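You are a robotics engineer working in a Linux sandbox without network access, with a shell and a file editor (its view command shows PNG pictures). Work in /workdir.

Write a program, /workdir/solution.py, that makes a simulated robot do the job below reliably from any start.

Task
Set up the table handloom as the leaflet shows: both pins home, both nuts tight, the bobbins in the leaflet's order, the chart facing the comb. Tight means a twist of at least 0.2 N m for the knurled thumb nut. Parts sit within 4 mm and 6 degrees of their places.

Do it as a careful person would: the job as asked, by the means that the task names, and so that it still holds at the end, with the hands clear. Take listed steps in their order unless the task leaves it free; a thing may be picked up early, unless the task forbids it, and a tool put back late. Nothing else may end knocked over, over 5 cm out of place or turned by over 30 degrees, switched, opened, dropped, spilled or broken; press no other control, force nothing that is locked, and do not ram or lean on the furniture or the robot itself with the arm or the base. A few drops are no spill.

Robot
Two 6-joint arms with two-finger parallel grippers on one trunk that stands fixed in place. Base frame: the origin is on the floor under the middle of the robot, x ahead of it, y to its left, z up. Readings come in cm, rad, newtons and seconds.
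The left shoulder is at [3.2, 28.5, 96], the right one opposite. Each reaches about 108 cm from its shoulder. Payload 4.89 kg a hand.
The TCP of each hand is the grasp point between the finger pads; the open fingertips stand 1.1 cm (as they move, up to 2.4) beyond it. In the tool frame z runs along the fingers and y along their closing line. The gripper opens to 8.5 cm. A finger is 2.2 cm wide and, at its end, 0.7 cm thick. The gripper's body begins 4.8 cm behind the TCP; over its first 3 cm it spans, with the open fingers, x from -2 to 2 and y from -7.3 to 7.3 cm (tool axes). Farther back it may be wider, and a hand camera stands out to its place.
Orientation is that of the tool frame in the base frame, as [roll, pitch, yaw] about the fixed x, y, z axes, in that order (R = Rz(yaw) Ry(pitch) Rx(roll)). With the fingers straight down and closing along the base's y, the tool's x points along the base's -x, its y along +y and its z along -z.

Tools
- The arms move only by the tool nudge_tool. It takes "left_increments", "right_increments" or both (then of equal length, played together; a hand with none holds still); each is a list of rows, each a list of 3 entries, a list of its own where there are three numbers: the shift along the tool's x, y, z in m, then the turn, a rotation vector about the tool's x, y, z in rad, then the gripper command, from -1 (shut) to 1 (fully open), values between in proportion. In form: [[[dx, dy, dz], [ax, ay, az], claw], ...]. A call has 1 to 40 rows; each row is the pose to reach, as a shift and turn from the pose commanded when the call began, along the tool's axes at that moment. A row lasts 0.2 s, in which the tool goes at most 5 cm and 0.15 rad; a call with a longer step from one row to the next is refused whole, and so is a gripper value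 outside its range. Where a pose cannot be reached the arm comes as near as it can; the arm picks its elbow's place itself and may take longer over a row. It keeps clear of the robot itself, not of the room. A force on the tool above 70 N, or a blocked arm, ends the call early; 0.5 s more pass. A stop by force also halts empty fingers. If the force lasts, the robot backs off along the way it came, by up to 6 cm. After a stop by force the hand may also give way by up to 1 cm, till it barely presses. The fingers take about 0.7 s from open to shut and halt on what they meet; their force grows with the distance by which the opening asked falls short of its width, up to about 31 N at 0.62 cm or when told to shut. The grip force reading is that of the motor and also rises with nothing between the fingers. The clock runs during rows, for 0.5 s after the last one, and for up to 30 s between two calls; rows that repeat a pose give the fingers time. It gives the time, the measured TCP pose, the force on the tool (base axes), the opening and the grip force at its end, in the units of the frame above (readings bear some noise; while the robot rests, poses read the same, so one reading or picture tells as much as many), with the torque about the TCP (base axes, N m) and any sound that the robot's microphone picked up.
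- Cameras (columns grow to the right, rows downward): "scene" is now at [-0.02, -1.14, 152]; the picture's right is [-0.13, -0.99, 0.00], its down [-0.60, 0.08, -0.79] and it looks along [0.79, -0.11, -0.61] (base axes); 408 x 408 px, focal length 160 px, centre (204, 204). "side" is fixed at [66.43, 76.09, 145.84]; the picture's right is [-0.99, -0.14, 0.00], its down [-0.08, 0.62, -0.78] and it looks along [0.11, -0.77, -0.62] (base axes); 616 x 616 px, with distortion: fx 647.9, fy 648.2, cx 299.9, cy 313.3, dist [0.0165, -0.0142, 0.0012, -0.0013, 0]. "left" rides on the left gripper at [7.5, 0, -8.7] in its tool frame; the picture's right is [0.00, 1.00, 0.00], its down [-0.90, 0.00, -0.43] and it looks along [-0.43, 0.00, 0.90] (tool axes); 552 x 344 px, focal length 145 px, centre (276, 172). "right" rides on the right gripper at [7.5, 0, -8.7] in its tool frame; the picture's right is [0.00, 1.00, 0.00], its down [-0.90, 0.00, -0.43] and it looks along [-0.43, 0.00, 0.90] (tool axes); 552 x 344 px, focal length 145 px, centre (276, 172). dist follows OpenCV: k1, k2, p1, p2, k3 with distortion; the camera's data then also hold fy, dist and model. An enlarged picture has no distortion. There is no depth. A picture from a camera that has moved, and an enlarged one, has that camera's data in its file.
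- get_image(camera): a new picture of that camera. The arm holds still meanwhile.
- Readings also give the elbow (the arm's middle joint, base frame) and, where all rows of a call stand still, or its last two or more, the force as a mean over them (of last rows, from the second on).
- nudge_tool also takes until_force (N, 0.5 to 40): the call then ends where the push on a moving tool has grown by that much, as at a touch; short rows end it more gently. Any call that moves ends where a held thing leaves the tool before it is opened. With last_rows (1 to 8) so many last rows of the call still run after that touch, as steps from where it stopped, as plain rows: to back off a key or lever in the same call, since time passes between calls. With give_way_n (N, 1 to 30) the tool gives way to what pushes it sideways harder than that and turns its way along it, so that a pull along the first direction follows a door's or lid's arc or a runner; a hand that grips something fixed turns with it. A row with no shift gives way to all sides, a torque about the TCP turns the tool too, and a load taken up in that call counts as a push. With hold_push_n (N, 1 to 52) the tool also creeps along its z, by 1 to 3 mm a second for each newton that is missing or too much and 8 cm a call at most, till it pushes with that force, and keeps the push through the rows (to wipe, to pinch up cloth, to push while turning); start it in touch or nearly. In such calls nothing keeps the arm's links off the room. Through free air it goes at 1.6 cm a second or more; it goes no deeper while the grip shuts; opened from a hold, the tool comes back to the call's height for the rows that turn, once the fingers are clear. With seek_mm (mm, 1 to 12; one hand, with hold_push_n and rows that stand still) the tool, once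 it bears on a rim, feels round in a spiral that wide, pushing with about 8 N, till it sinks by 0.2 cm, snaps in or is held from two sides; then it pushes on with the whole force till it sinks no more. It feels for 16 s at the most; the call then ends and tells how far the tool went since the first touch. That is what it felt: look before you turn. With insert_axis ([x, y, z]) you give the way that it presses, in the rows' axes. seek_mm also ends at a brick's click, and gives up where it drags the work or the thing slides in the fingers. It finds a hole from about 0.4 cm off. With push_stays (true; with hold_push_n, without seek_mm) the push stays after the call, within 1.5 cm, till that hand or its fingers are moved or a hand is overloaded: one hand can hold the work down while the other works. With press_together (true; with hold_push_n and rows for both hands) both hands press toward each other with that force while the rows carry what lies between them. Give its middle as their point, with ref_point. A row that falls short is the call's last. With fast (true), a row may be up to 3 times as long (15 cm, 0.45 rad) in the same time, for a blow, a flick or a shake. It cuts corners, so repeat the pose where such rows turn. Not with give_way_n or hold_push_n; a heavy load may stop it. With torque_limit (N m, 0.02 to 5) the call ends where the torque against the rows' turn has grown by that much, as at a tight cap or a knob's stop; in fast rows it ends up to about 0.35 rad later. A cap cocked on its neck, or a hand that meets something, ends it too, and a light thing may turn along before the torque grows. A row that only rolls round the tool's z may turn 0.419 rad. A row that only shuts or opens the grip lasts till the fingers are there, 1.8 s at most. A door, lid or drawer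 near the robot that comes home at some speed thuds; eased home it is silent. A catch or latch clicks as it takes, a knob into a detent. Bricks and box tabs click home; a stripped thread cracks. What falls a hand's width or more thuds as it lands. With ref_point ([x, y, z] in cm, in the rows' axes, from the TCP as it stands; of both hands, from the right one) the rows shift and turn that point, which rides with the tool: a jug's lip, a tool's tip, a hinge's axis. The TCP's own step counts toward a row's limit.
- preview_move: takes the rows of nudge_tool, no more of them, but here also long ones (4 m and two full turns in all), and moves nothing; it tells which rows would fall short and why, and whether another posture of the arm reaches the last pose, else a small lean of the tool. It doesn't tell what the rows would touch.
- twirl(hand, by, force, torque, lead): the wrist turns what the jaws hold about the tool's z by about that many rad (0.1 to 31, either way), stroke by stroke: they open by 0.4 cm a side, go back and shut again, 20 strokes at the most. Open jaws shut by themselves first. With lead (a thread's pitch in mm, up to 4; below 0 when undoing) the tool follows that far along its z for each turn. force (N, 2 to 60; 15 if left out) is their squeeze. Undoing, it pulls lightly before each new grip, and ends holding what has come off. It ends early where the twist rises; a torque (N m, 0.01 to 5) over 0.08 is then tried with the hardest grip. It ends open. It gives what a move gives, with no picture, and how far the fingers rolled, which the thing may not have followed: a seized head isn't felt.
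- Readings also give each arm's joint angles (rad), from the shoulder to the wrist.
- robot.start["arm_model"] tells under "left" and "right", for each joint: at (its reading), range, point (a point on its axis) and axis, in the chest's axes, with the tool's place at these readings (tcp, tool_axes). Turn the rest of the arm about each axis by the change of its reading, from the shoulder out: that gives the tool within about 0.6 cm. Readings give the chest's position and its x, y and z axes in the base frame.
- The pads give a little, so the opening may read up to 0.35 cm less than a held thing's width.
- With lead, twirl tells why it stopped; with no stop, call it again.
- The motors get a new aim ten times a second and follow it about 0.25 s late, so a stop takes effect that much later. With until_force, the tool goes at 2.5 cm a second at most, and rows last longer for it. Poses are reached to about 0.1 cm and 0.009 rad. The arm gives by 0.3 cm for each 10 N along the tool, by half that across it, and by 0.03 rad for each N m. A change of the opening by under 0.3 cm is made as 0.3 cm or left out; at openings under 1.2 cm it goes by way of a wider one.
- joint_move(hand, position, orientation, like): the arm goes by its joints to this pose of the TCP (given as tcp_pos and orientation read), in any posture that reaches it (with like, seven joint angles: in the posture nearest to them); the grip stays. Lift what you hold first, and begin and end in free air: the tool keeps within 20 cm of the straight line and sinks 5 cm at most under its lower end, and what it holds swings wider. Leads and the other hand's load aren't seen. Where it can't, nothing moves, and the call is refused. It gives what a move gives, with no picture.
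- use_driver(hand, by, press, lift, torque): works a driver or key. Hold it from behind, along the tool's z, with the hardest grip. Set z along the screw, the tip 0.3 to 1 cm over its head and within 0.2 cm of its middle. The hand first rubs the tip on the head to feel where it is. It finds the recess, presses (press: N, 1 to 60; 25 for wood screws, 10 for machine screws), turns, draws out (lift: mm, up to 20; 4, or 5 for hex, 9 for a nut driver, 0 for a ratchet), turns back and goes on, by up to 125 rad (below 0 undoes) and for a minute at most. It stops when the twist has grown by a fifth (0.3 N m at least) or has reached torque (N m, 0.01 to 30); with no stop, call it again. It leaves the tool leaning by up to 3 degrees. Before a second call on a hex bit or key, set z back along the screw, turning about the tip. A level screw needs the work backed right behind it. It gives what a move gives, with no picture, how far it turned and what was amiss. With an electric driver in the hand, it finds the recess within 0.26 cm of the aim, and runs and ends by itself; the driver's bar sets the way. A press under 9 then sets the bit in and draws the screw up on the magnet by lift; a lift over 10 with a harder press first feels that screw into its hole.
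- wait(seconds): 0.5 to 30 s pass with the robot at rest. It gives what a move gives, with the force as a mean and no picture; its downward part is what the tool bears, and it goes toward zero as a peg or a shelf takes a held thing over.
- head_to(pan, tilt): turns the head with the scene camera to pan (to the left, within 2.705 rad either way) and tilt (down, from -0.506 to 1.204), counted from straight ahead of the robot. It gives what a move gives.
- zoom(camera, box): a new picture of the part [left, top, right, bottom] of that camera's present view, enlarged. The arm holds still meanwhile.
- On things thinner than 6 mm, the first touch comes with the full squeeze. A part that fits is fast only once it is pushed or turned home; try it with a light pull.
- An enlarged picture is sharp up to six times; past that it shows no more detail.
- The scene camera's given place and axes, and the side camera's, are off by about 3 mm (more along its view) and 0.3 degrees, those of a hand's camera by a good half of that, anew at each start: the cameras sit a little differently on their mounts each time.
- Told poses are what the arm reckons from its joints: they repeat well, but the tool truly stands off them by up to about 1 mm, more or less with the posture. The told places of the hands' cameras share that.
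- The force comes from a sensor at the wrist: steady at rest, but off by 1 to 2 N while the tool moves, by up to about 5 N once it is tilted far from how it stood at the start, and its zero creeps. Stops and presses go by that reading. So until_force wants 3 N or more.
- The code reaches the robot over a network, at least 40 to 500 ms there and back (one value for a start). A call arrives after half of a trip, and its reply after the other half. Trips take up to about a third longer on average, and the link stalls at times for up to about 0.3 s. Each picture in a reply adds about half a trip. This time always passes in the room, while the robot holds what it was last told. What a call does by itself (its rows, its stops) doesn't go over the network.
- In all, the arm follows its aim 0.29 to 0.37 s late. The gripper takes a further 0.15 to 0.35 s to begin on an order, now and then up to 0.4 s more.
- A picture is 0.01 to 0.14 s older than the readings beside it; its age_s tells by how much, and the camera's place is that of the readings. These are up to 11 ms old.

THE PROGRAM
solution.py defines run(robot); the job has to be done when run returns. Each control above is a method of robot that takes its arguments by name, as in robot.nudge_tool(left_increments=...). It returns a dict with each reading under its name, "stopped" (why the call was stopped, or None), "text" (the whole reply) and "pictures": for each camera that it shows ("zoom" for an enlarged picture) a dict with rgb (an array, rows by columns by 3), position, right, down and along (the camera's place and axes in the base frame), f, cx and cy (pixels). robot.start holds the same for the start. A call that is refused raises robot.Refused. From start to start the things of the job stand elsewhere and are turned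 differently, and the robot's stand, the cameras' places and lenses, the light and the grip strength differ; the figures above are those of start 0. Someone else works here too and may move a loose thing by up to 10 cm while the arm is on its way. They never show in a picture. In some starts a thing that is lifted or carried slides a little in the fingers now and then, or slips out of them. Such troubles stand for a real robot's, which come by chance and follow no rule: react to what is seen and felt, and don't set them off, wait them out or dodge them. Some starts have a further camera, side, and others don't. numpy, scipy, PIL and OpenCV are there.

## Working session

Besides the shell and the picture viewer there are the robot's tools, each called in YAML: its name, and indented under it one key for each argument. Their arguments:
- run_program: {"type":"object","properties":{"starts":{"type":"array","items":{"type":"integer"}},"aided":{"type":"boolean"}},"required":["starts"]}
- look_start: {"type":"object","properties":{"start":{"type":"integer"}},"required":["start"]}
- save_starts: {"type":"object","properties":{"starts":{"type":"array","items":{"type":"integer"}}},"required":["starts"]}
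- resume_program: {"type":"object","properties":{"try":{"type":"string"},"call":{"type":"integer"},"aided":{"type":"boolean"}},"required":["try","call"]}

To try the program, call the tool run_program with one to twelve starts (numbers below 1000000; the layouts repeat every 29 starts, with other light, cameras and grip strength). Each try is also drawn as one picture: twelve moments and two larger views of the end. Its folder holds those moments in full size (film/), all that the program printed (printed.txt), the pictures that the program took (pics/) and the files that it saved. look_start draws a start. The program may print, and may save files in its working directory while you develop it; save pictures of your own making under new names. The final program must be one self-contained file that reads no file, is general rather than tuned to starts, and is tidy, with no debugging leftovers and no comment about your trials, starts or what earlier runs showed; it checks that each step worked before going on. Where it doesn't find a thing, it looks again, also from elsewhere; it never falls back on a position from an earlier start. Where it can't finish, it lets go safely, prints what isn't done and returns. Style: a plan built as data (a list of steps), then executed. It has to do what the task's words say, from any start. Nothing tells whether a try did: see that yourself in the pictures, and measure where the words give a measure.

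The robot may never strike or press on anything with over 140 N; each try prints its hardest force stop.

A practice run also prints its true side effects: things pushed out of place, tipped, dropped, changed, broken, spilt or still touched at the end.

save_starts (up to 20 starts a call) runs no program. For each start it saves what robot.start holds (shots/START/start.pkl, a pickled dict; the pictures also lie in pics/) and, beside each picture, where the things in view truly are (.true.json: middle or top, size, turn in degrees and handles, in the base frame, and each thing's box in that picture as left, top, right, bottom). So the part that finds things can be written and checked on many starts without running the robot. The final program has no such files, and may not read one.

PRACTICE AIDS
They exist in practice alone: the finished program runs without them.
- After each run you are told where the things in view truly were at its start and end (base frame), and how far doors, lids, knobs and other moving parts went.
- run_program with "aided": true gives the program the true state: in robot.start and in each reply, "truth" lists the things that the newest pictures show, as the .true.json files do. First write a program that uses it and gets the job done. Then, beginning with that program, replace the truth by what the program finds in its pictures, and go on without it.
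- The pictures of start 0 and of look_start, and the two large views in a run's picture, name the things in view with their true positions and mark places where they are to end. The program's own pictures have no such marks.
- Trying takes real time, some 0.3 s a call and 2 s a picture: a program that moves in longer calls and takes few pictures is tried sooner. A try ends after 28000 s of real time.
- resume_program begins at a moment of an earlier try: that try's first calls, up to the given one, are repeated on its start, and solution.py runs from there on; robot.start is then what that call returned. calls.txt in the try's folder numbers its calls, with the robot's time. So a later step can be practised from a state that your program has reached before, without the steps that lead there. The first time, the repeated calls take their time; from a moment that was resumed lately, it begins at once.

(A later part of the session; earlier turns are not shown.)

```bash
cd /workdir && cat src/f_survey.py
```

```text
# ---------------------------------------------------------------- finding the kit and reading the leaflet

FIXTURES = (BASE, HOLDER, RACK, LEAFLET)
PARTS = ((UPRIGHT, 2, HOLDER), (CHART, 1, HOLDER), (COMB, 1, HOLDER), (BOBBIN, 6, HOLDER), (PIN, 2, HOLDER),
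         (NUT, 2, HOLDER), (RAIL, 1, RACK), (BEAM, 2, RACK), (ROD, 2, RACK))
TABLE_LOW, TABLE_HIGH = np.array([55, -65, TABLE_TOP]), np.array([126, 60, TABLE_TOP])
OVERLOOKS = ((78, 27, 0, 10), (70, 38, -25, 20), (82, 18, 20, 15))
COARSE, WIDE = (0.6, 0.3, 0.15, 0.08), (0.8, 0.5, 0.3, 0.15, 0.08, 0.06)
CERTAIN, SURE, DOUBTFUL = 0.56, 0.45, 0.3


def overlook(arm, number):
    x, y, yaw, lean = OVERLOOKS[number]
    return shift(x, y * arm.side, TABLE_TOP + 36) @ tool_axes(yaw * arm.side, lean)


def calibrate(bench):
    """Finds how each hand's camera sits on its mount by where it sees the open fingers, against two backgrounds."""
    for arm in bench.arms:
        pads, mount, views = Body(np.eye(4), shape=pads_shape()), arm.camera.mount, []
        for tool in (arm.pose, overlook(arm, 0)):
            bench.travel(arm, tool)
            views.append(View(arm.camera.picture(around(carry(arm.pose, pads.shape.edges[:, :3]), 0.7)), mount, []))
            views[-1].told = inverse(arm.pose) @ views[-1].told
        adjust([mount], [pads], views, [], (0.3, 0.2, 0.15, 0.08, 0.06, 0.04))
        if pads.support > DOUBTFUL:
            mount.put(mount.pose, CALIBRATED, pivot=carry(inverse(LENS), Z))
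        else:
            mount.put(np.eye(4), HAND_CAMERA)
    bench.achieved.add('calibrated')


def overview(bench, number):
    """Pictures of the whole table from both hands, held high over it, and from the head."""
    for arm in bench.arms:
        bench.travel(arm, overlook(arm, number))
    shots = [(arm.camera, 3, [(x, y * arm.side, TABLE_TOP) for x in (56, 102) for y in (-12, 62)]) for arm in bench.arms]
    shots.append((bench.head, 4, [(x, y, TABLE_TOP + z) for x, z in ((62, 0), (120, 26)) for y in (-52, 48)]))
    return [View(camera.picture(region, zoom), camera.mount, bench.limbs()) for camera, zoom, region in shots]


def fitted(bench, kind, poses, spread, views):
    """Things of a kind fitted from these first guesses, the best borne out first."""
    things = [Body(pose, spread, kind.shape, kind.name, kind) for pose in poses]
    for thing in things:
        adjust([thing], [thing], views, bench.things, COARSE)
    return sorted(things, key=lambda thing: 0.06 * (thing.pose[2, 2] < 0.9) - thing.support)


def check_stock(bench, views):
    """Fits the loose things anew, and gives up for lost those that the pictures do not bear out."""
    for thing in [thing for thing in bench.things if not thing.anchor]:
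        adjust([thing], [each for each in bench.things if thing in each.chain()], views, bench.things, COARSE)
        if thing.support < (CERTAIN if thing.elusive else min(DOUBTFUL, 0.4 * thing.shown)):
            bench.lose(thing)


def find_fixtures(bench, views):
    """Finds the base, the trays and the leaflet, which all face the robot, and sets the cameras roughly by them."""
    found = []
    for kind in FIXTURES:
        if not bench.all(kind):
            poses = ways_to_lie(kind, kind.rests, range(-125, -54), 1.0)
            guesses = likely_poses(kind, poses, TABLE_LOW, TABLE_HIGH, 1.0, views, bench.things, 6)
            found.append(fitted(bench, kind, guesses, FLAT, views)[0])
            bench.things.append(found[-1])
    if found:
        mounts = [] if 'aligned' in bench.achieved else [view.mount for view in views]
        adjust(found + mounts, found, views, bench.things, WIDE)
    bench.things = [thing for thing in bench.things if thing not in found or thing.support > DOUBTFUL]
    for base in set(bench.all(BASE)) & set(found):
        base.put(base.pose, STANDING)
        bench.loom['base'] = base
        for part in set(bench.loom.values()) - {base}:
            part.anchor = base


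def guesses_for(bench, kind, tray, count, views):
    """Batches of poses in which a missing part may be, the likeliest batch first."""
    up, lost = PLATE_TOP * Z, [thing for thing in bench.lost if thing.kind is kind]
    yield [pose for thing in lost for pose in (thing.origin, thing.goal) if pose is not None], astray(kind)
    boxes = [(thing.middle - 14, thing.middle + 14, 0 * Z, up) for thing in lost]
    for tray in bench.all(tray):
        if tray.kind is HOLDER:
            yield [tray.pose @ shift(x, y, TRAY_FLOOR) for name, x, y in POCKETS if name == kind.name], ON_TABLE
            boxes.append((tray.middle - 16, tray.middle + 16, TRAY_FLOOR * Z, TRAY_FLOOR * Z))
        else:
            boxes.append((tray.middle - (16, 32, 0), tray.middle + (16, 20, 0), 0 * Z, TRAY_RIM * Z))
    step = 0.7 if kind.shape.reach > 10 else 0.45
    known = [thing for thing in bench.things if thing.kind not in (BASE, HOLDER, RACK)]
    for low, high, foot, top in boxes + [(TABLE_LOW, TABLE_HIGH, 0 * Z, up)]:
        low, high = (np.clip(corner, TABLE_LOW, TABLE_HIGH) for corner in (low, high))
        poses = ways_to_lie(kind, kind.rests, range(360), step)
        yield likely_poses(kind, poses, low + foot, high + top, step, views, known, count + 6), astray(kind) if any(top - foot) else ON_TABLE


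def is_plausible(bench, part):
    """Whether a part in this pose would be in its seat or clear of the others, and have something under it."""
    goals = [thing.goal for thing in bench.lost if thing.kind is part.kind and thing.goal is not None]
    seated = any(misplacement(part.kind, part.pose, goal) < 1 for goal in goals)
    others = bench.all(part.kind) if seated else [thing for thing in bench.things if thing.kind not in (HOLDER, RACK)]
    borne = part.support > CERTAIN or bench.room([(part.shape, shift(z=-1) @ part.pose)], bench.obstacles(), 0.2) < 0.2
    return borne and bench.room([(part.shape, part.pose)], [(other.shape, other.pose) for other in others], 0) > -0.25


def hue(view, points, others):
    """The colour that a view shows at those of the points that nothing covers: two tints and a lightness."""
    points = points[view.uncovered(points, others)]
    if len(points) < 8:
        return np.full(3, np.nan)
    red, green, blue = np.log(np.median(view.sample(view.project(points)), axis=0))
    return np.array([red - green, green - blue, 0.4 * (red + green + blue) / 3])


def ring(radius):
    return [radius * carry(spin, X) for spin in spins(Z, 20)]


def turn_print_out(chart, views):
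    """Turns the chart's model round if the pictures show its print on the other side."""
    def facing(view):
        return unit(chart.middle - view.pose[:3, 3]) @ chart.pose[:3, 1]

    view = max(views, key=lambda each: abs(facing(each)))
    field = carry(chart.pose, [(x, 0, z) for x in np.arange(-2.5, 3, 0.5) for z in np.arange(3, 9, 0.5)])
    red, green, _ = np.log(view.sample(view.project(field)).T)
    if (np.std(red - green) > 0.1) != (facing(view) > 0):
        chart.put(chart.pose @ turn(Z, 180), ON_TABLE)


def enlist(bench, candidates, count, least, views):
    """Counts the candidates that the pictures bear out to the things on the bench, till there are enough."""
    for part in candidates:
        if len(bench.all(part.kind)) < count and part.support > least and is_plausible(bench, part):
            if part.kind is CHART:
                turn_print_out(part, views)
            if part.kind is BOBBIN:
                wool = carry(part.pose, [point + height * Z for point in ring(0.8) for height in (1.5, 2.5, 3.5)])
                part.colour = np.nanmedian([hue(view, wool, bench.things) for view in views], axis=0)
            if part.kind is not BOBBIN or np.isfinite(part.colour).all():
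                bench.things.append(part)


def find_parts(bench, views):
    """Searches ever farther for each missing part; short of a certain find, takes the best that has not eluded a hand."""
    def merit(part):
        eluded = any(thing.elusive and np.linalg.norm(thing.middle - part.middle) < 2 for thing in bench.lost)
        return part.support - 0.1 * eluded

    for kind, count, tray in PARTS:
        batches, candidates = guesses_for(bench, kind, tray, count, views), []
        while len(bench.all(kind)) < count and (batch := next(batches, None)):
            found = fitted(bench, kind, *batch, views)
            enlist(bench, found, count, CERTAIN, views)
            candidates += found
        enlist(bench, sorted(candidates, key=merit, reverse=True), count, SURE, views)


def read_leaflet(bench):
    """Reads the colours of the six bobbins, from left to right, off the leaflet's view from above."""
    leaflet, = bench.all(LEAFLET)
    panel = around(carry(leaflet.pose, [on_plan(14 * a, 8 * b) for a, b in SQUARE]), 0.8)
    others, readings = [thing for thing in bench.things if thing is not leaflet], []
    for camera in [arm.camera for arm in bench.arms] + [bench.head]:
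        view, copy = View(camera.picture(panel), camera.mount, bench.limbs()), Body(leaflet.pose, STANDING, leaflet.shape)
        adjust([copy], [copy], [view], others, COARSE)
        dots = [carry(copy.pose, [on_plan(peg + x, y) for x, y, _ in ring(0.85)]) for peg in PEG_XS]
        reading = np.array([hue(view, dot, others) for dot in dots])
        if copy.support > SURE and np.isfinite(reading).all():
            readings.append(reading)
    if readings:
        bench.wanted = np.median(readings, axis=0)


def bobbin_for(bench, peg):
    """The loose bobbin, if there is one, whose colour the leaflet shows on this peg."""
    if bench.wanted is None or not bench.spare(BOBBIN):
        return []
    seen = np.array([bobbin.colour for bobbin in bench.spare(BOBBIN)])
    cast = np.mean([bobbin.colour for bobbin in bench.all(BOBBIN)], axis=0) - bench.wanted.mean(0)
    pegs = [each for each in range(len(PEG_XS)) if f'bobbin {each + 1}' not in bench.loom]
    rows, columns = linear_sum_assignment(((seen - cast - bench.wanted[pegs, None]) ** 2).sum(2))
    return [bench.spare(BOBBIN)[column] for row, column in zip(rows, columns) if pegs[row] == peg]


def align_cameras(bench, views):
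    """Turns the three cameras on their mounts till they agree on all that was found."""
    seen = [thing for thing in bench.things if thing.kind not in (HOLDER, RACK, LEAFLET)]
    adjust(seen + [view.mount for view in views], seen, views, bench.things, (0.3, 0.2, 0.15, 0.08, 0.06, 0.04))
    bench.achieved.add('aligned')


def missing(bench):
    counts = [(kind, 1) for kind in (BASE, LEAFLET)] + [(kind, count) for kind, count, _ in PARTS]
    return [kind.name for kind, count in counts if len(bench.all(kind)) < count]


def take_stock(bench):
    """Looks over the table, from one place after another, till nothing is missing."""
    for arm in bench.arms:
        if arm.has_dropped:
            arm.load.put(arm.load.pose, ASTRAY)
            bench.lose(arm.load)
            arm.load = None
    for number in range(len(OVERLOOKS)):
        views = overview(bench, number)
        check_stock(bench, views)
        find_fixtures(bench, views)
        find_parts(bench, views)
        if 'aligned' not in bench.achieved and bench.all(BASE):
            align_cameras(bench, views)
        if bench.wanted is None and bench.all(LEAFLET):
            read_leaflet(bench)
        if not missing(bench) and bench.wanted is not None:
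            bench.lost = []
            break
    if not bench.all(BASE):
        raise Trouble('the base is nowhere to be seen')
    bench.achieved.add('surveyed')
```

```bash
cd /workdir && cat src/d_arm.py src/e_bench.py
```

```text
# ---------------------------------------------------------------- the arms

DOWN = rigid(axes=np.diag([-1.0, 1.0, -1.0]))
LENS = rigid((7.5, 0, -8.7), np.array([[0, -0.902, -0.431], [1, 0, 0], [0, -0.431, 0.902]]))
UPPER_ARM, FOREARM, WRIST_ASIDE, WRIST_LINK, HAND_LENGTH = 42.5, 39.2, 13.4, 10.0, 24.2
Posture = namedtuple('Posture', 'elbow pitch sway roll forearm wrist')


def strain(posture):
    """A cost that grows as the arm nears its full stretch or the ends of its wrist's range."""
    excess = (0.8 - posture.elbow, 0.55 - posture.elbow, abs(posture.sway) - 0.8, abs(posture.roll) - 2.2)
    return np.maximum(excess, 0) @ (2, 8, 2, 1)


def tool_axes(yaw=0.0, lean=0.0):
    """Fingers down with the camera toward the robot, then leant to point ahead and turned to the left."""
    return turn(Z, yaw) @ turn(Y, -lean) @ DOWN


@functools.cache
def hand_shape(gap):
    half, tip, crank = gap / 2, fingertip(gap), 0.8 * (1 - gap / WIDEST) - 0.12
    knee = np.array([3.7, -8.4]) + 3.17 * np.array([math.cos(crank), math.sin(crank)])
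    pad = [(half, tip), (half + 0.7, tip), (half + 0.7, tip - 3.75), (half, tip - 3.75)]
    backing = [(half + 0.7, tip - 0.4), (half + 1.25, tip - 0.8), (half + 1.3, tip - 3.75), (half + 0.7, tip - 3.75)]
    linkage = [(half + 0.1, tip - 3.75), (half + 1.4, tip - 3.7), (half + 3.2, tip - 4.7), knee + (0.1, 0.3),
               knee - (0.1, 0.6), (3, -9.5), (0.6, -7.8)]
    shape = Shape(0.3).box((-1.9, 1.9), (-3.9, 3.9), (-10, -4.8), False)
    for side, (wide, outline) in itertools.product((-1, 1), ((1.1, pad), (0.75, backing), (1.95, linkage))):
        shape.slab((-wide, wide), [(side * y, z) for y, z in outline], False)
    shape.solid(carry(LENS, list(itertools.product((-1.5, 1.5), (-1.5, 1.5), (-2.8, -0.6)))), False)
    shape.box((3.5, 7), (-1, 1), (-12.5, -9.6), False).box((-5.5, -3), (-2.2, 2.2), (-12.4, -8), False)
    shape.spacing = 1.0
    return shape.round(0 * Z, Z, [(-20, 3.9), (-8.5, 3.9)]).round(0 * Z, Z, [(-31, 5), (-20, 4.5)]).finish()


def pads_shape():
    """The edges of the wide open finger pads that the hand's own camera sees."""
    shape = Shape(0.1).box((-1.9, 1.9), (-3.9, 3.9), (-10, -4.8), False)
    for inner, outer in ((4.27, 4.87), (-4.27, -4.87)):
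        shape.line((-1.1, inner, -1.4), (-1.1, inner, 0.95))
        shape.line((-0.95, inner, 1.1), (0.95, inner, 1.1))
        shape.line((1.1, 1.02 * inner, 1.2), (1.1, 0.98 * outer, 1.2))
        shape.line((1.1, outer, 0.6), (1.1, outer, 1.1))
    return shape.finish()


FOREARM_SHAPE = Shape(2).round(0 * Z, Z, [(-6, 6.5), (FOREARM + 4, 5)]).finish()
WRIST_SHAPE = (Shape(2).round(0 * Z, Z, [(-WRIST_LINK - 6, 5), (0, 5)])
               .round(-WRIST_LINK * Z, Y, [(-WRIST_ASIDE - 5, 5), (0, 5)]).finish())


class Arm:
    """One arm: its readings, its reach, its moves and its camera."""

    def __init__(self, robot, name, side):
        self.robot, self.name, self.side = robot, name, side
        self.root = np.array([6.0, 42.0 * side, 96.0])
        self.hand, self.load, self.claw, self.grasp, self.tare = Body(np.eye(4)), None, 1.0, 0.0, 0.0
        self.read(robot.start)
        self.camera = Camera(robot, name, HAND_CAMERA, self.hand)

    @property
    def pose(self):
        return self.hand.local

    @property
    def grip(self):
        return Grip(inverse(self.load.local), self.gap, 0.0)

    @property
    def has_dropped(self):
        return self.load is not None and self.gap < min(0.4 * self.grasp, 0.3)

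    def read(self, reply):
        axes = Rotation.from_euler('xyz', reply[f'{self.name}_orientation']).as_matrix()
        self.hand.local = rigid(reply[f'{self.name}_tcp_pos'], axes)
        self.gap = float(np.clip(reply[f'{self.name}_finger_gap'], 0, WIDEST))
        self.lift, self.stopped = reply[f'{self.name}_contact_force'][2], reply.get('stopped')
        return reply

    def posture(self, tool):
        """The elbow-up posture that gives a tool pose, or None if it lies too near a limit."""
        centre = tool[:3, 3] - HAND_LENGTH * tool[:3, 2] - self.root
        radius = math.hypot(centre[0], centre[1])
        if radius < 2 * WRIST_ASIDE:
            return None
        bearing = math.atan2(centre[1], centre[0]) + self.side * math.asin(WRIST_ASIDE / radius)
        plane = np.array([[math.cos(bearing), math.sin(bearing), 0], [-math.sin(bearing), math.cos(bearing), 0], Z])
        (out, _, up), axes = plane @ centre, plane @ tool[:3, :3]
        slant = math.atan2(-axes[2, 2], axes[0, 2]) % (2 * math.pi)
        link = np.array([math.sin(slant), 0, math.cos(slant)])
        out, up = out - WRIST_LINK * link[0], up - WRIST_LINK * link[2]
        elbow = math.acos(np.clip((out ** 2 + up ** 2 - UPPER_ARM ** 2 - FOREARM ** 2) / (2 * UPPER_ARM * FOREARM), -1, 1))
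        lift = math.atan2(out, up) - math.atan2(FOREARM * math.sin(elbow), UPPER_ARM + FOREARM * math.cos(elbow))
        pitch = (lift + elbow + math.pi - slant) % (2 * math.pi) - math.pi / 2
        sway, roll = math.asin(np.clip(axes[1, 2], -1, 1)), self.side * math.atan2(-link @ axes[:, 1], -link @ axes[:, 0])
        if not (0.28 < elbow < 2.6 and -0.9 < pitch < 3.6 and abs(sway) < 1.25 and abs(roll) < 2.9):
            return None
        frame = rigid(self.root, plane.T)
        forearm = frame @ shift(UPPER_ARM * math.sin(lift), 0, UPPER_ARM * math.cos(lift)) @ turn(Y, math.degrees(lift + elbow))
        across = -self.side * Y
        wrist = frame @ rigid(plane @ centre, np.column_stack([np.cross(across, link), across, link]))
        return Posture(elbow, pitch, sway, roll, forearm, wrist)

    def limbs(self, tool=None, gap=None):
        """The shapes and poses of the hand, wrist and forearm."""
        tool = self.pose if tool is None else tool
        posture = self.posture(tool)
        links = [(WRIST_SHAPE, posture.wrist), (FOREARM_SHAPE, posture.forearm)] if posture else []
        return [(hand_shape(round(5 * (self.gap if gap is None else gap)) / 5), tool)] + links

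    def move(self, waypoints, pace=4.0, rest=0, **options):
        """Goes through tool poses, easing in and out of each, at most pace cm a row."""
        poses, base = [], self.pose
        for start, end in itertools.pairwise([base] + list(waypoints)):
            distance, angle = gap_between(start, end)
            count = math.ceil(1.5 * max(distance / pace, angle / 7.5, 0.1))
            poses += [blend(start, end, share ** 2 * (3 - 2 * share)) for share in np.arange(1, count + 1) / count]
        poses += poses[-1:] * rest
        while poses:
            twists = [to_twist(inverse(base) @ pose) for pose in poses[:40]]
            twists = list(itertools.takewhile(lambda twist: np.linalg.norm(twist[3:]) < 2.8, twists))
            rows = [[(twist[:3] / 100).tolist(), twist[3:].tolist(), self.claw] for twist in twists]
            reply = self.read(self.robot.nudge_tool(**{f'{self.name}_increments': rows}, **options))
            base, poses = poses[len(rows) - 1], [] if self.stopped else poses[len(rows):]
        if self.has_dropped:
            raise Trouble(f'the {self.load.name} slipped out of the fingers')
        return reply

    def set_gap(self, gap):
        self.claw = min(2 * gap / WIDEST - 1, 1.0)
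        self.move([self.pose], rest=3)

    def twirl(self, angle, torque, lead):
        """Screws the thing between the fingers in by one stroke; gives the angle (rad) that they rolled."""
        reply = self.read(self.robot.twirl(hand=self.name, by=angle, torque=torque, lead=lead))
        self.claw = 2 * self.gap / WIDEST - 1
        return reply['fingers rolled']


# ---------------------------------------------------------------- the bench: what is where, and ways through it

TABLE_TOP = 74.0
OPENING, SNUG, AMPLE, CROSSING, SWEEP = 1.4, 0.6, 0.6, 15, 57
BACK_OFF, LOOK_OFF = shift(z=-3), shift(-2.5, 0, -6)
EASY_AIM = tool_axes(lean=15)[:3, 2]
CUBE = np.array(list(itertools.product((-1, 1), repeat=3)))
ROOM_SHAPE = Shape(50).box((30, 160), (-110, 110), (-8, 0), False).box((106, 160), (-110, 110), (50, 90), False).finish()


def cheapest(options, surcharge):
    """Of (cost, option) pairs, the one whose cost and surcharge together are about the least."""
    best = (math.inf, None)
    for cost, option in sorted(options, key=lambda pair: pair[0]):
        if cost + 0.15 >= best[0]:
            break
        best = min(best, (cost + surcharge(option), option), key=lambda pair: pair[0])
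    return best


def stand_off(arm, tool):
    """Where the hand waits and looks before it closes in; nearer to the shoulder if the arm is too short."""
    poses = [shift(*pull * unit(arm.root - tool[:3, 3])) @ tool @ LOOK_OFF for pull in (0, 2, 4)]
    return next(filter(arm.posture, poses), poses[-1])


def stride(start, end):
    distance, angle = gap_between(start, end)
    return math.hypot(distance, angle / 5)


def gates(arm, tool):
    """Poses above a tool pose, drawn back toward the shoulder, and leant or turned for a longer reach."""
    outward = unit((tool[:3, 3] - arm.root) * (1, 1, 0))
    axes = rigid(axes=tool[:3, :3])
    leanings = [axes, turn(np.cross(outward, Z), 20) @ axes, tool_axes(heading(outward), 25)]
    return [tool @ shift(z=-back) for back in (6, 14)] + [
        shift(*tool[:3, 3] + rise * Z - pull * outward) @ leaning
        for rise, pull, leaning in itertools.product((5, 11, 18, 26), (0, 12), leanings)]


class Bench:
    """The two arms and everything that has been found on the table."""

    def __init__(self, robot):
        self.robot = robot
        self.arms = [Arm(robot, 'left', 1), Arm(robot, 'right', -1)]
        self.head = Camera(robot, 'scene', HEAD_CAMERA)
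        self.surroundings = Body(shift(z=TABLE_TOP), shape=ROOM_SHAPE, name='table and shelf')
        self.things, self.lost, self.tried, self.loom, self.wanted, self.achieved = [], [], [], {}, None, set()

    @property
    def base(self):
        return self.loom['base']

    def all(self, kind):
        return [thing for thing in self.things if thing.kind is kind]

    def spare(self, kind):
        return [thing for thing in self.all(kind) if thing not in self.loom.values()]

    def lose(self, thing):
        """Notes that a thing is not where it was thought to be."""
        self.things.remove(thing)
        self.loom = {name: part for name, part in self.loom.items() if part is not thing or name == 'base'}
        self.lost.append(thing)

    def other(self, arm):
        return self.arms[arm is self.arms[0]]

    def holder(self, part):
        return next((arm for arm in self.arms if arm.load is part), None)

    def obstacles(self, part=None):
        return [(thing.shape, thing.pose) for thing in [self.surroundings] + self.things if thing is not part]

    @staticmethod
    def room(movers, obstacles, enough):
        for shape, pose in movers:
            back = inverse(pose)
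            for other, place in obstacles:
                enough = shape.room(other, back @ place, enough)
        return enough

    def room_around(self, arm, tool, enough):
        """The room, up to enough, that an arm and its load would have in a tool pose."""
        load = [(arm.load.shape, tool @ arm.load.local)] if arm.load else []
        return self.room(arm.limbs(tool) + load, self.obstacles(arm.load) + self.other(arm).limbs(), enough)

    def route(self, arm, target, margin):
        """The shortest clear way to a tool pose through gates above both ends, or None.

        The room that is asked for grows to the margin with the distance from the ends."""
        ends = [arm.pose, target]

        def is_free(tool):
            need = min(margin, 0.25 * min(gap_between(tool, end)[0] for end in ends) - 0.15)
            return self.room_around(arm, tool, need) >= need

        def is_clear(start, end):
            tools = [blend(start, end, share) for share in np.linspace(0, 1, 2 + int(stride(start, end) / 1.5))]
            postures = [arm.posture(tool) for tool in tools[1:]]
            return (all(postures) and all(abs(one.roll - two.roll) < 1 for one, two in itertools.pairwise(postures))
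                    and all(map(is_free, tools[:0:-4])) and all(map(is_free, tools[1:])))

        nodes = ends + [gate for end in ends for gate in gates(arm, end) if arm.posture(gate) and is_free(gate)]
        queue, routes = [(0.0, 0.0, 0, 0)], {}
        while queue and 1 not in routes:
            _, spent, node, before = heapq.heappop(queue)
            if node not in routes and (node == 0 or is_clear(nodes[before], nodes[node])):
                routes[node] = routes[before] + [nodes[node]] if node else []
                for onward in set(range(len(nodes))) - set(routes):
                    cost = spent + stride(nodes[node], nodes[onward]) + 3
                    heapq.heappush(queue, (cost + 1.5 * stride(nodes[onward], target), cost, onward, node))
        return routes.get(1)

    def back_out(self, arm):
        """Feels the hand out of a tight place, by the straight way that has the most room."""
        def roominess(end):
            return sum(self.room_around(arm, blend(arm.pose, end, share), 1) for share in (0.15, 0.3, 0.5, 0.75, 1))

        ways = [arm.pose @ shift(z=-6)] + [shift(*6 * unit(way)) @ arm.pose for way in (Z, Z - X, -X, Z + Y, Z - Y)]
        arm.move([max(filter(arm.posture, ways), key=roominess, default=ways[0])], pace=0.5, until_force=8)

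    def travel(self, arm, target):
        if stride(arm.pose, target) < 0.2:
            return
        route = self.route(arm, target, 1.8) or self.route(arm, target, 0.7)
        if not route and self.room_around(arm, arm.pose, 2) < 2:
            self.back_out(arm)
            route = self.route(arm, target, 0.7)
        if not route:
            raise Trouble(f'the {arm.name} hand has no clear way')
        arm.move(route)
        if not arm.stopped and gap_between(arm.pose, target)[0] > 0.25:
            arm.move([target], pace=1.0)
        if gap_between(arm.pose, target)[0] > 0.6:
            raise Trouble(f'the {arm.name} hand did not arrive ({arm.stopped})')

    def lookout(self, arm):
        """Where an idle hand waits, with its camera on the loom."""
        x, y = self.base.pose[:2, 3]
        return shift(x - 17, y + 40 * arm.side, TABLE_TOP + 32) @ turn(X, -30 * arm.side) @ tool_axes(lean=15)

    def park(self, arm):
        if gap_between(arm.pose, self.lookout(arm))[0] > 3:
            self.travel(arm, self.lookout(arm))

    def limbs(self):
        return [limb for arm in self.arms for limb in arm.limbs()]

    def look(self, arm, regions):
        """Pictures of each region by the working hand's camera."""
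        return [View(arm.camera.picture(region), arm.camera.mount, self.limbs()) for region in regions]

    def watch(self, arm, region):
        """Pictures of a region by the idle hand's camera and the head's, with mounts that a fit may shift."""
        return [View(camera.picture(region), Body(camera.mount.pose, HAND_CAMERA), self.limbs())
                for camera in (self.other(arm).camera, self.head)]


def around(points, margin):
    return (np.reshape(points, (-1, 1, 3)) + margin * CUBE).reshape(-1, 3)


def extent(thing, margin):
    return around(carry(thing.pose, thing.shape.middle + CUBE * (thing.shape.high - thing.shape.middle)), margin)


class Stop:
    """A pose in which a part is taken or left, and the offsets by which it comes there.

    A part that is to be screwed on wants a plumb hand that can roll either way from the loom's y."""

    def __init__(self, bench, part, pose, way=(3 * Z,), opening=OPENING, screwed=False, blockers=()):
        self.bench, self.part, self.pose, self.way, self.opening = bench, part, pose, way, opening
        self.screwed, self.blockers, self.known = screwed, list(blockers), {}
        self.poses = pose @ np.array(spins(Z, 180) if screwed else part.kind.twins)

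    def awkwardness(self, grip):
        """For each way round that the part may lie, how far the tool is from hanging easily."""
        tools = self.poses @ grip.pose
        lean = np.arccos(np.clip(tools[:, :3, 2] @ EASY_AIM, -1, 1))
        return np.where(self.screwed & (tools[:, 2, 2] > -0.995), np.inf, (lean / 0.7) ** 2 + 0.4 * (1 + tools[:, 0, 0]))

    def hindrance(self, arm, grip, pose):
        """What speaks against a grip here: little room, a strained arm, and having been tried in vain before."""
        tool, opened = pose @ grip.pose, min(grip.width + self.opening, WIDEST)
        stations = [(at, opened, [(self.part.shape, pose)]) for at in (tool, tool @ BACK_OFF, stand_off(arm, tool))]
        stations += [(shift(*offset) @ tool, grip.width, []) for offset in [0 * Z, *self.way]]
        postures = [arm.posture(station[0]) for station in stations]
        postures += [arm.posture(tool @ BACK_OFF @ turn(Z, roll)) for roll in (-SWEEP, SWEEP) if self.screwed]
        if not all(postures) or arm.side * (self.bench.base.middle[1] - tool[1, 3]) > CROSSING:
            return math.inf
        obstacles, room = self.bench.obstacles(self.part) + self.blockers, AMPLE
        for station, gap, part in stations:
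            room = self.bench.room(arm.limbs(station, gap), obstacles + part, room)
            if room < 0.1:
                return math.inf
        return 2 * (AMPLE - room) + max(map(strain, postures)) + 0.7 * sum(stride(tool, other) < 2.5 for other in self.bench.tried)

    def best(self, arm, grip):
        """The cost of this grip here, and the part's pose that goes with it."""
        key = (arm.name, grip.pose.tobytes())
            self.known[key] = cheapest(zip(self.awkwardness(grip), self.poses), lambda pose: self.hindrance(arm, grip, pose))


def best_hold(holds, stops):
    """Of (arm, grip) pairs, the easiest one that serves at all these stops, or None."""
    def surcharge(hold):
        total = 0.0
        for stop in stops:
            total += stop.best(*hold)[0] - stop.awkwardness(hold[1]).min() if total < math.inf else 0
        return total

    return cheapest([(hold[1].cost + sum(stop.awkwardness(hold[1]).min() for stop in stops), hold) for hold in holds],
                    surcharge)[1]
```

```bash
cd /workdir && cat src/g_handling.py
```

```text
# ---------------------------------------------------------------- taking, regrasping and leaving parts

HEAVIEST = 3.0


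def resting(bench, part, opening=OPENING):
    return Stop(bench, part, part.pose, part.way_in, opening)


def holds(arms, grips):
    return list(itertools.product(arms, grips))


def let_go(arm, opening=OPENING):
    """Opens the fingers and draws the hand back; the part is then taken to stay where it is."""
    part, arm.load = arm.load, None
    if part:
        part.put(part.pose, astray(part.kind))
    arm.set_gap(max(arm.gap, arm.grasp) + opening)
    arm.move([arm.pose @ BACK_OFF, stand_off(arm, arm.pose)], pace=1.5)


def close_in(bench, arm, grip, source):
    """Looks at the part from near by, then shuts the fingers on it; gives its pose between them."""
    part, expected = source.part, source.part.pose
    hold = inverse(source.pose) @ source.best(arm, grip)[1] @ grip.pose
    bench.tried.append(expected @ hold)
    bench.travel(arm, stand_off(arm, expected @ hold))
    arm.set_gap(grip.width + source.opening)
    adjust([part], [part], bench.look(arm, [extent(part, 1.5)]), bench.things)
    if part.support < DOUBTFUL or misplacement(part.kind, part.pose, expected) > 1.5:
        raise Trouble(f'the {part.name} is not where it was')
    tool, arm.grasp, arm.tare = part.pose @ hold, grip.width, arm.lift
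    arm.move([tool @ BACK_OFF])
    arm.move([tool @ shift(z=grip.press)], pace=0.5, until_force=5)
    if gap_between(arm.pose, tool)[0] > 0.3 + grip.press:
        arm.move([tool @ BACK_OFF, stand_off(arm, tool)], pace=1.5)
        raise Trouble(f'the fingers met something on the way to the {part.name}')
    miss = to_twist(inverse(arm.pose) @ tool) * (1, 0, 1, 0, 1, 0)
    arm.set_gap(0)
    if abs(arm.gap - grip.width) > 0.35 or arm.gap < 0.4 * grip.width:
        let_go(arm)
        raise Trouble(f'the fingers missed the {part.name}')
    return arm.pose @ from_twist(miss) @ inverse(grip.pose)


def take_over(arm, part, pose):
    part.put(pose, ROLLED if part.kind is COMB else IN_HAND, arm.hand, carry(inverse(pose) @ arm.pose, 1.5 * Z))
    arm.load, arm.grasp = part, arm.gap


def find_in_hand(bench, arm, views, thorough=False):
    """Fits the held part anew, for it may have slid down between the fingers or, after a knock, tipped there."""
    part, pinch = arm.load, arm.pose @ shift(z=1.5)
    before, spread = part.pose, np.maximum(SLID, ROLLED if part.kind is COMB else IN_HAND)
    pads = carry(arm.pose, [(x, 0, fingertip(arm.gap) - z) for x in (-1, 0, 1) for z in (0.1, 1, 2, 3)])
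    adjust([part], [part], views, bench.things)
    thorough = thorough or part.support < CERTAIN
    found = [(part.support + 0.04, part.support, part.pose)]
    tips = (-12, -6, 0, 6, 12) if thorough and part.shape.reach > 3 else [0]
    for drop, tip in itertools.product(np.arange(-0.7 * thorough, 3.6, 0.7), tips):
        pose = pinch @ shift(*-drop * pinch[2, :3] * (1, 0, 1)) @ turn(Y, tip) @ inverse(pinch) @ before
        if part.shape.clearance(carry(inverse(pose), pads)).min() < 0.1:
            part.put(pose, spread, arm.hand, part.pivot)
            adjust([part], [part], views, bench.things, (0.4, 0.2, 0.08, 0.04))
            found.append((part.support, part.support, part.pose))
    _, part.support, pose = max(found, key=lambda entry: entry[0])
    take_over(arm, part, pose)


def pick(bench, arm, grip, source):
    """Takes the part and lifts it clear: farther if it has slid, and not at all if it is stuck or the grip fails."""
    part = source.part
    bench.park(bench.other(arm))
    take_over(arm, part, close_in(bench, arm, grip, source))
    tool, part.origin, part.elusive = arm.pose, part.pose, False
    arm.move([shift(*offset) @ tool for offset in source.way[::-1]], pace=1.0, rest=2)
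    stuck = arm.tare - arm.lift > HEAVIEST
    if stuck or arm.gap < arm.grasp - 0.4:
        arm.move([shift(*offset) @ tool for offset in [*source.way[1:], 0 * Z]], pace=0.5, until_force=10 if stuck else 4)
        let_go(arm)
        part.put(part.origin, astray(part.kind))
        raise Trouble(f'the {part.name} ' + ('is stuck' if stuck else 'slid through the fingers'))
    bench.tried.pop()
    if np.ptp(carry(part.pose, part.shape.skin)[:, 2]) > 3:
        region, expected = np.vstack([extent(part, 1), extent(part, 1) - 2.5 * Z]), part.middle
        find_in_hand(bench, arm, bench.look(arm, [region]) + bench.watch(arm, region))
        if (sag := expected[2] - part.middle[2]) > 0.4:
            arm.move([shift(z=sag) @ arm.pose], pace=1.0)


def table_area(bench):
    """The half planes that bound the stretch of table on which the base, the trays and the leaflet stand."""
    return ConvexHull(np.vstack([extent(thing, 0)[:, :2] for thing in bench.things if thing.kind in FIXTURES])).equations


def room_for(bench, part, pose, enough):
    others = [(thing.shape, thing.pose) for thing in bench.things if part not in thing.chain()]
    return bench.room([(part.shape, pose)], others, enough)


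def has_room(bench, part, pose, margin):
    """Whether the part would stand well on the table in this pose, and clear of all else."""
    foot = carry(pose, part.shape.skin)[:, :2]
    return (np.c_[foot, np.ones(len(foot))] @ table_area(bench).T).max() < 0.5 and room_for(bench, part, pose, margin) >= margin


def fits_in_tray(bench, part, pose):
    """Whether the part would lie on the floor of the small parts' tray in this pose, and clear of all else."""
    def is_within(tray):
        foot = carry(inverse(tray.pose) @ pose, part.shape.skin)[:, :2]
        return (foot > tray.shape.low[:2] + 1.5).all() and (foot < tray.shape.high[:2] - 1.5).all()

    return any(map(is_within, bench.all(HOLDER))) and room_for(bench, part, shift(z=1.05) @ pose, 1) >= 1


def free_spots(bench, part):
    """Stops at which the part can be laid on the table or in the tray, those near the middle first."""
    places = sorted(itertools.product(range(58, 104, 3), range(-36, 37, 3)), key=lambda at: math.dist(at, (70, 0)))
    steady = part.kind.rests[1:] if part.kind in (COMB, CHART) else part.kind.rests
    for (x, y), pose in itertools.product(places, ways_to_lie(part.kind, steady, range(0, 360, 45), 1.0)):
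        pose = shift(x, y, TABLE_TOP) @ pose
        if fits_in_tray(bench, part, shift(z=TRAY_FLOOR) @ pose):
            yield Stop(bench, part, shift(z=TRAY_FLOOR) @ pose)
        elif has_room(bench, part, pose, 2.0):
            yield Stop(bench, part, pose)


def take_up(bench, part, goal=None):
    """Picks the part up, if any grip gets at it: best so that it can go on to the goal, or else be stood on the table.

    Gives the hold if that serves at the goal."""
    sources, part.elusive = [resting(bench, part, opening) for opening in (OPENING, SNUG)], True
    onwards = [[goal]] * bool(goal) + [list(itertools.islice(free_spots(bench, part), 1)), []]
    for onward, source in itertools.product(onwards, sources):
        if hold := best_hold(holds(bench.arms, part.kind.grips), [source] + onward):
            pick(bench, *hold, source)
            return hold if goal in onward else None
    return None


def slide(bench, part, pose):
    """Draws a part along the table to a pose near by; tells whether a hand could get at it to do so."""
    source = Stop(bench, part, part.pose, ())
    if hold := best_hold(holds(bench.arms, part.kind.tugs), [source, Stop(bench, part, pose, ())]):
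        arm = hold[0]
        bench.park(bench.other(arm))
        close_in(bench, *hold, source)
        arm.move([pose @ inverse(part.pose) @ arm.pose], pace=0.5, until_force=15)
        part.put(pose, STANDING if part.kind is BASE else ON_TABLE)
        let_go(arm)
        adjust([part], [part], bench.look(arm, [extent(part, 0.5)]), bench.things, COARSE)
        if part.support < SURE:
            raise Trouble(f'the {part.name} did not follow')
    return bool(hold)


def work_free(bench, part):
    """Slides a part away from what it lies against, to where the fingers get at it."""
    poses = [shift(*carry(spin, reach * X)) @ part.pose for reach in (2.5, 4) for spin in spins(Z, 30)]
    least = room_for(bench, part, part.pose, 0) - 0.1
    for pose in sorted(poses if part.kind.tugs else [], key=lambda pose: -room_for(bench, part, shift(z=1) @ pose, 2)):
        if (all(room_for(bench, part, blend(part.pose, pose, share), 0) > least for share in (0.3, 0.6, 1))
                and best_hold(holds(bench.arms, part.kind.grips), [Stop(bench, part, pose)])):
            return slide(bench, part, pose)
    return False


def set_down(bench, arm, spot):
    """Lowers the held part at a stop till it bears and lets it go, unless it is caught on the way; tells which."""
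    part, pose = arm.load, spot.best(arm, arm.grip)[1]
    tool = pose @ arm.grip.pose
    bench.park(bench.other(arm))
    bench.travel(arm, shift(*spot.way[0]) @ tool)
    arm.move([shift(*offset) @ tool for offset in [*spot.way[1:], -0.15 * Z]], pace=0.5, until_force=4)
    if gap_between(arm.pose, tool)[0] > 0.8:
        arm.move([shift(*spot.way[0]) @ tool], pace=1.0)
        return False
    let_go(arm)
    part.put(pose, astray(part.kind))
    part.way_in = spot.way
    return True


def lay_down(bench, arm, goal=None, back=False):
    """Puts the held part on a free spot or back (that first, if so told), where it can be taken on to the goal, if any."""
    def is_reached(spot):
        return spot.best(arm, arm.grip)[0] < math.inf

    def serves(spot):
        return not goal or best_hold(holds(bench.arms, part.kind.grips), [goal, spot])

    part = arm.load
    origin = filter(is_reached, [Stop(bench, part, part.origin, part.way_in)])
    others = itertools.islice(filter(is_reached, itertools.islice(free_spots(bench, part), 300)), 40)
    spots = filter(serves, itertools.chain(origin, others) if back else itertools.chain(others, origin))
    return any(set_down(bench, arm, spot) for spot in itertools.islice(spots, 3))


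def hand_over(bench, giver, goal):
    """Passes the held part to the other hand, if that can take it in a grip that serves at the goal."""
    part, taker = giver.load, bench.other(giver)
    for lean, yaw, roll in itertools.product((60, 90, 30), (-60, -90), (0, 90, -90, 180)):
        tool = shift(64, 0, TABLE_TOP + 26) @ tool_axes(yaw * giver.side, lean) @ turn(Z, roll)
        if giver.posture(tool) and giver.posture(stand_off(giver, tool)) and bench.route(giver, tool, 1.8):
            offer = Stop(bench, part, tool @ part.local, (), blockers=giver.limbs(tool) + giver.limbs(tool, giver.gap + OPENING))
            if hold := best_hold(holds([taker], part.kind.grips), [goal, offer]):
                bench.travel(giver, tool)
                pose = close_in(bench, *hold, offer)
                giver.load = None
                take_over(taker, part, pose)
                let_go(giver)
                return hold
    return None


def make_room(bench, part):
    """Lays aside the nearest loose part that hems this one in."""
    def distance(other):
        return bench.room([(part.shape, part.pose)], [(other.shape, other.pose)], 5)

    neighbours = [other for kind in (BOBBIN, NUT, PIN, BEAM, ROD, RAIL) for other in bench.spare(kind) if other is not part]
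    for other in sorted((other for other in neighbours if distance(other) < 5), key=distance):
        take_up(bench, other)
        if arm := bench.holder(other):
            return lay_down(bench, arm)
    return None


def free_hands(bench, keep=None):
    for arm in bench.arms:
        if arm.load not in (None, keep) and not lay_down(bench, arm, back=True):
            raise Trouble(f'there is no room to lay the {arm.load.name} down')


def fetch(bench, part, goal):
    """Gets the part into a hand that can take it to the goal; gives that hand and the pose that the part will have."""
    free_hands(bench, part)
    for _ in range(12):
        if not (arm := bench.holder(part)):
            hold = take_up(bench, part, goal)
            if not (bench.holder(part) or work_free(bench, part) or make_room(bench, part)):
                raise Trouble(f'no grip gets at the {part.name}')
        elif goal.best(arm, arm.grip)[0] < math.inf:
            hold = (arm, arm.grip)
        elif not (hold := None if lay_down(bench, arm, goal) else hand_over(bench, arm, goal)) and arm.load:
            lay_down(bench, arm)
        if hold:
            return hold[0], goal.best(*hold)[1]
    raise Trouble(f'no grip takes the {part.name} to its seat')
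```

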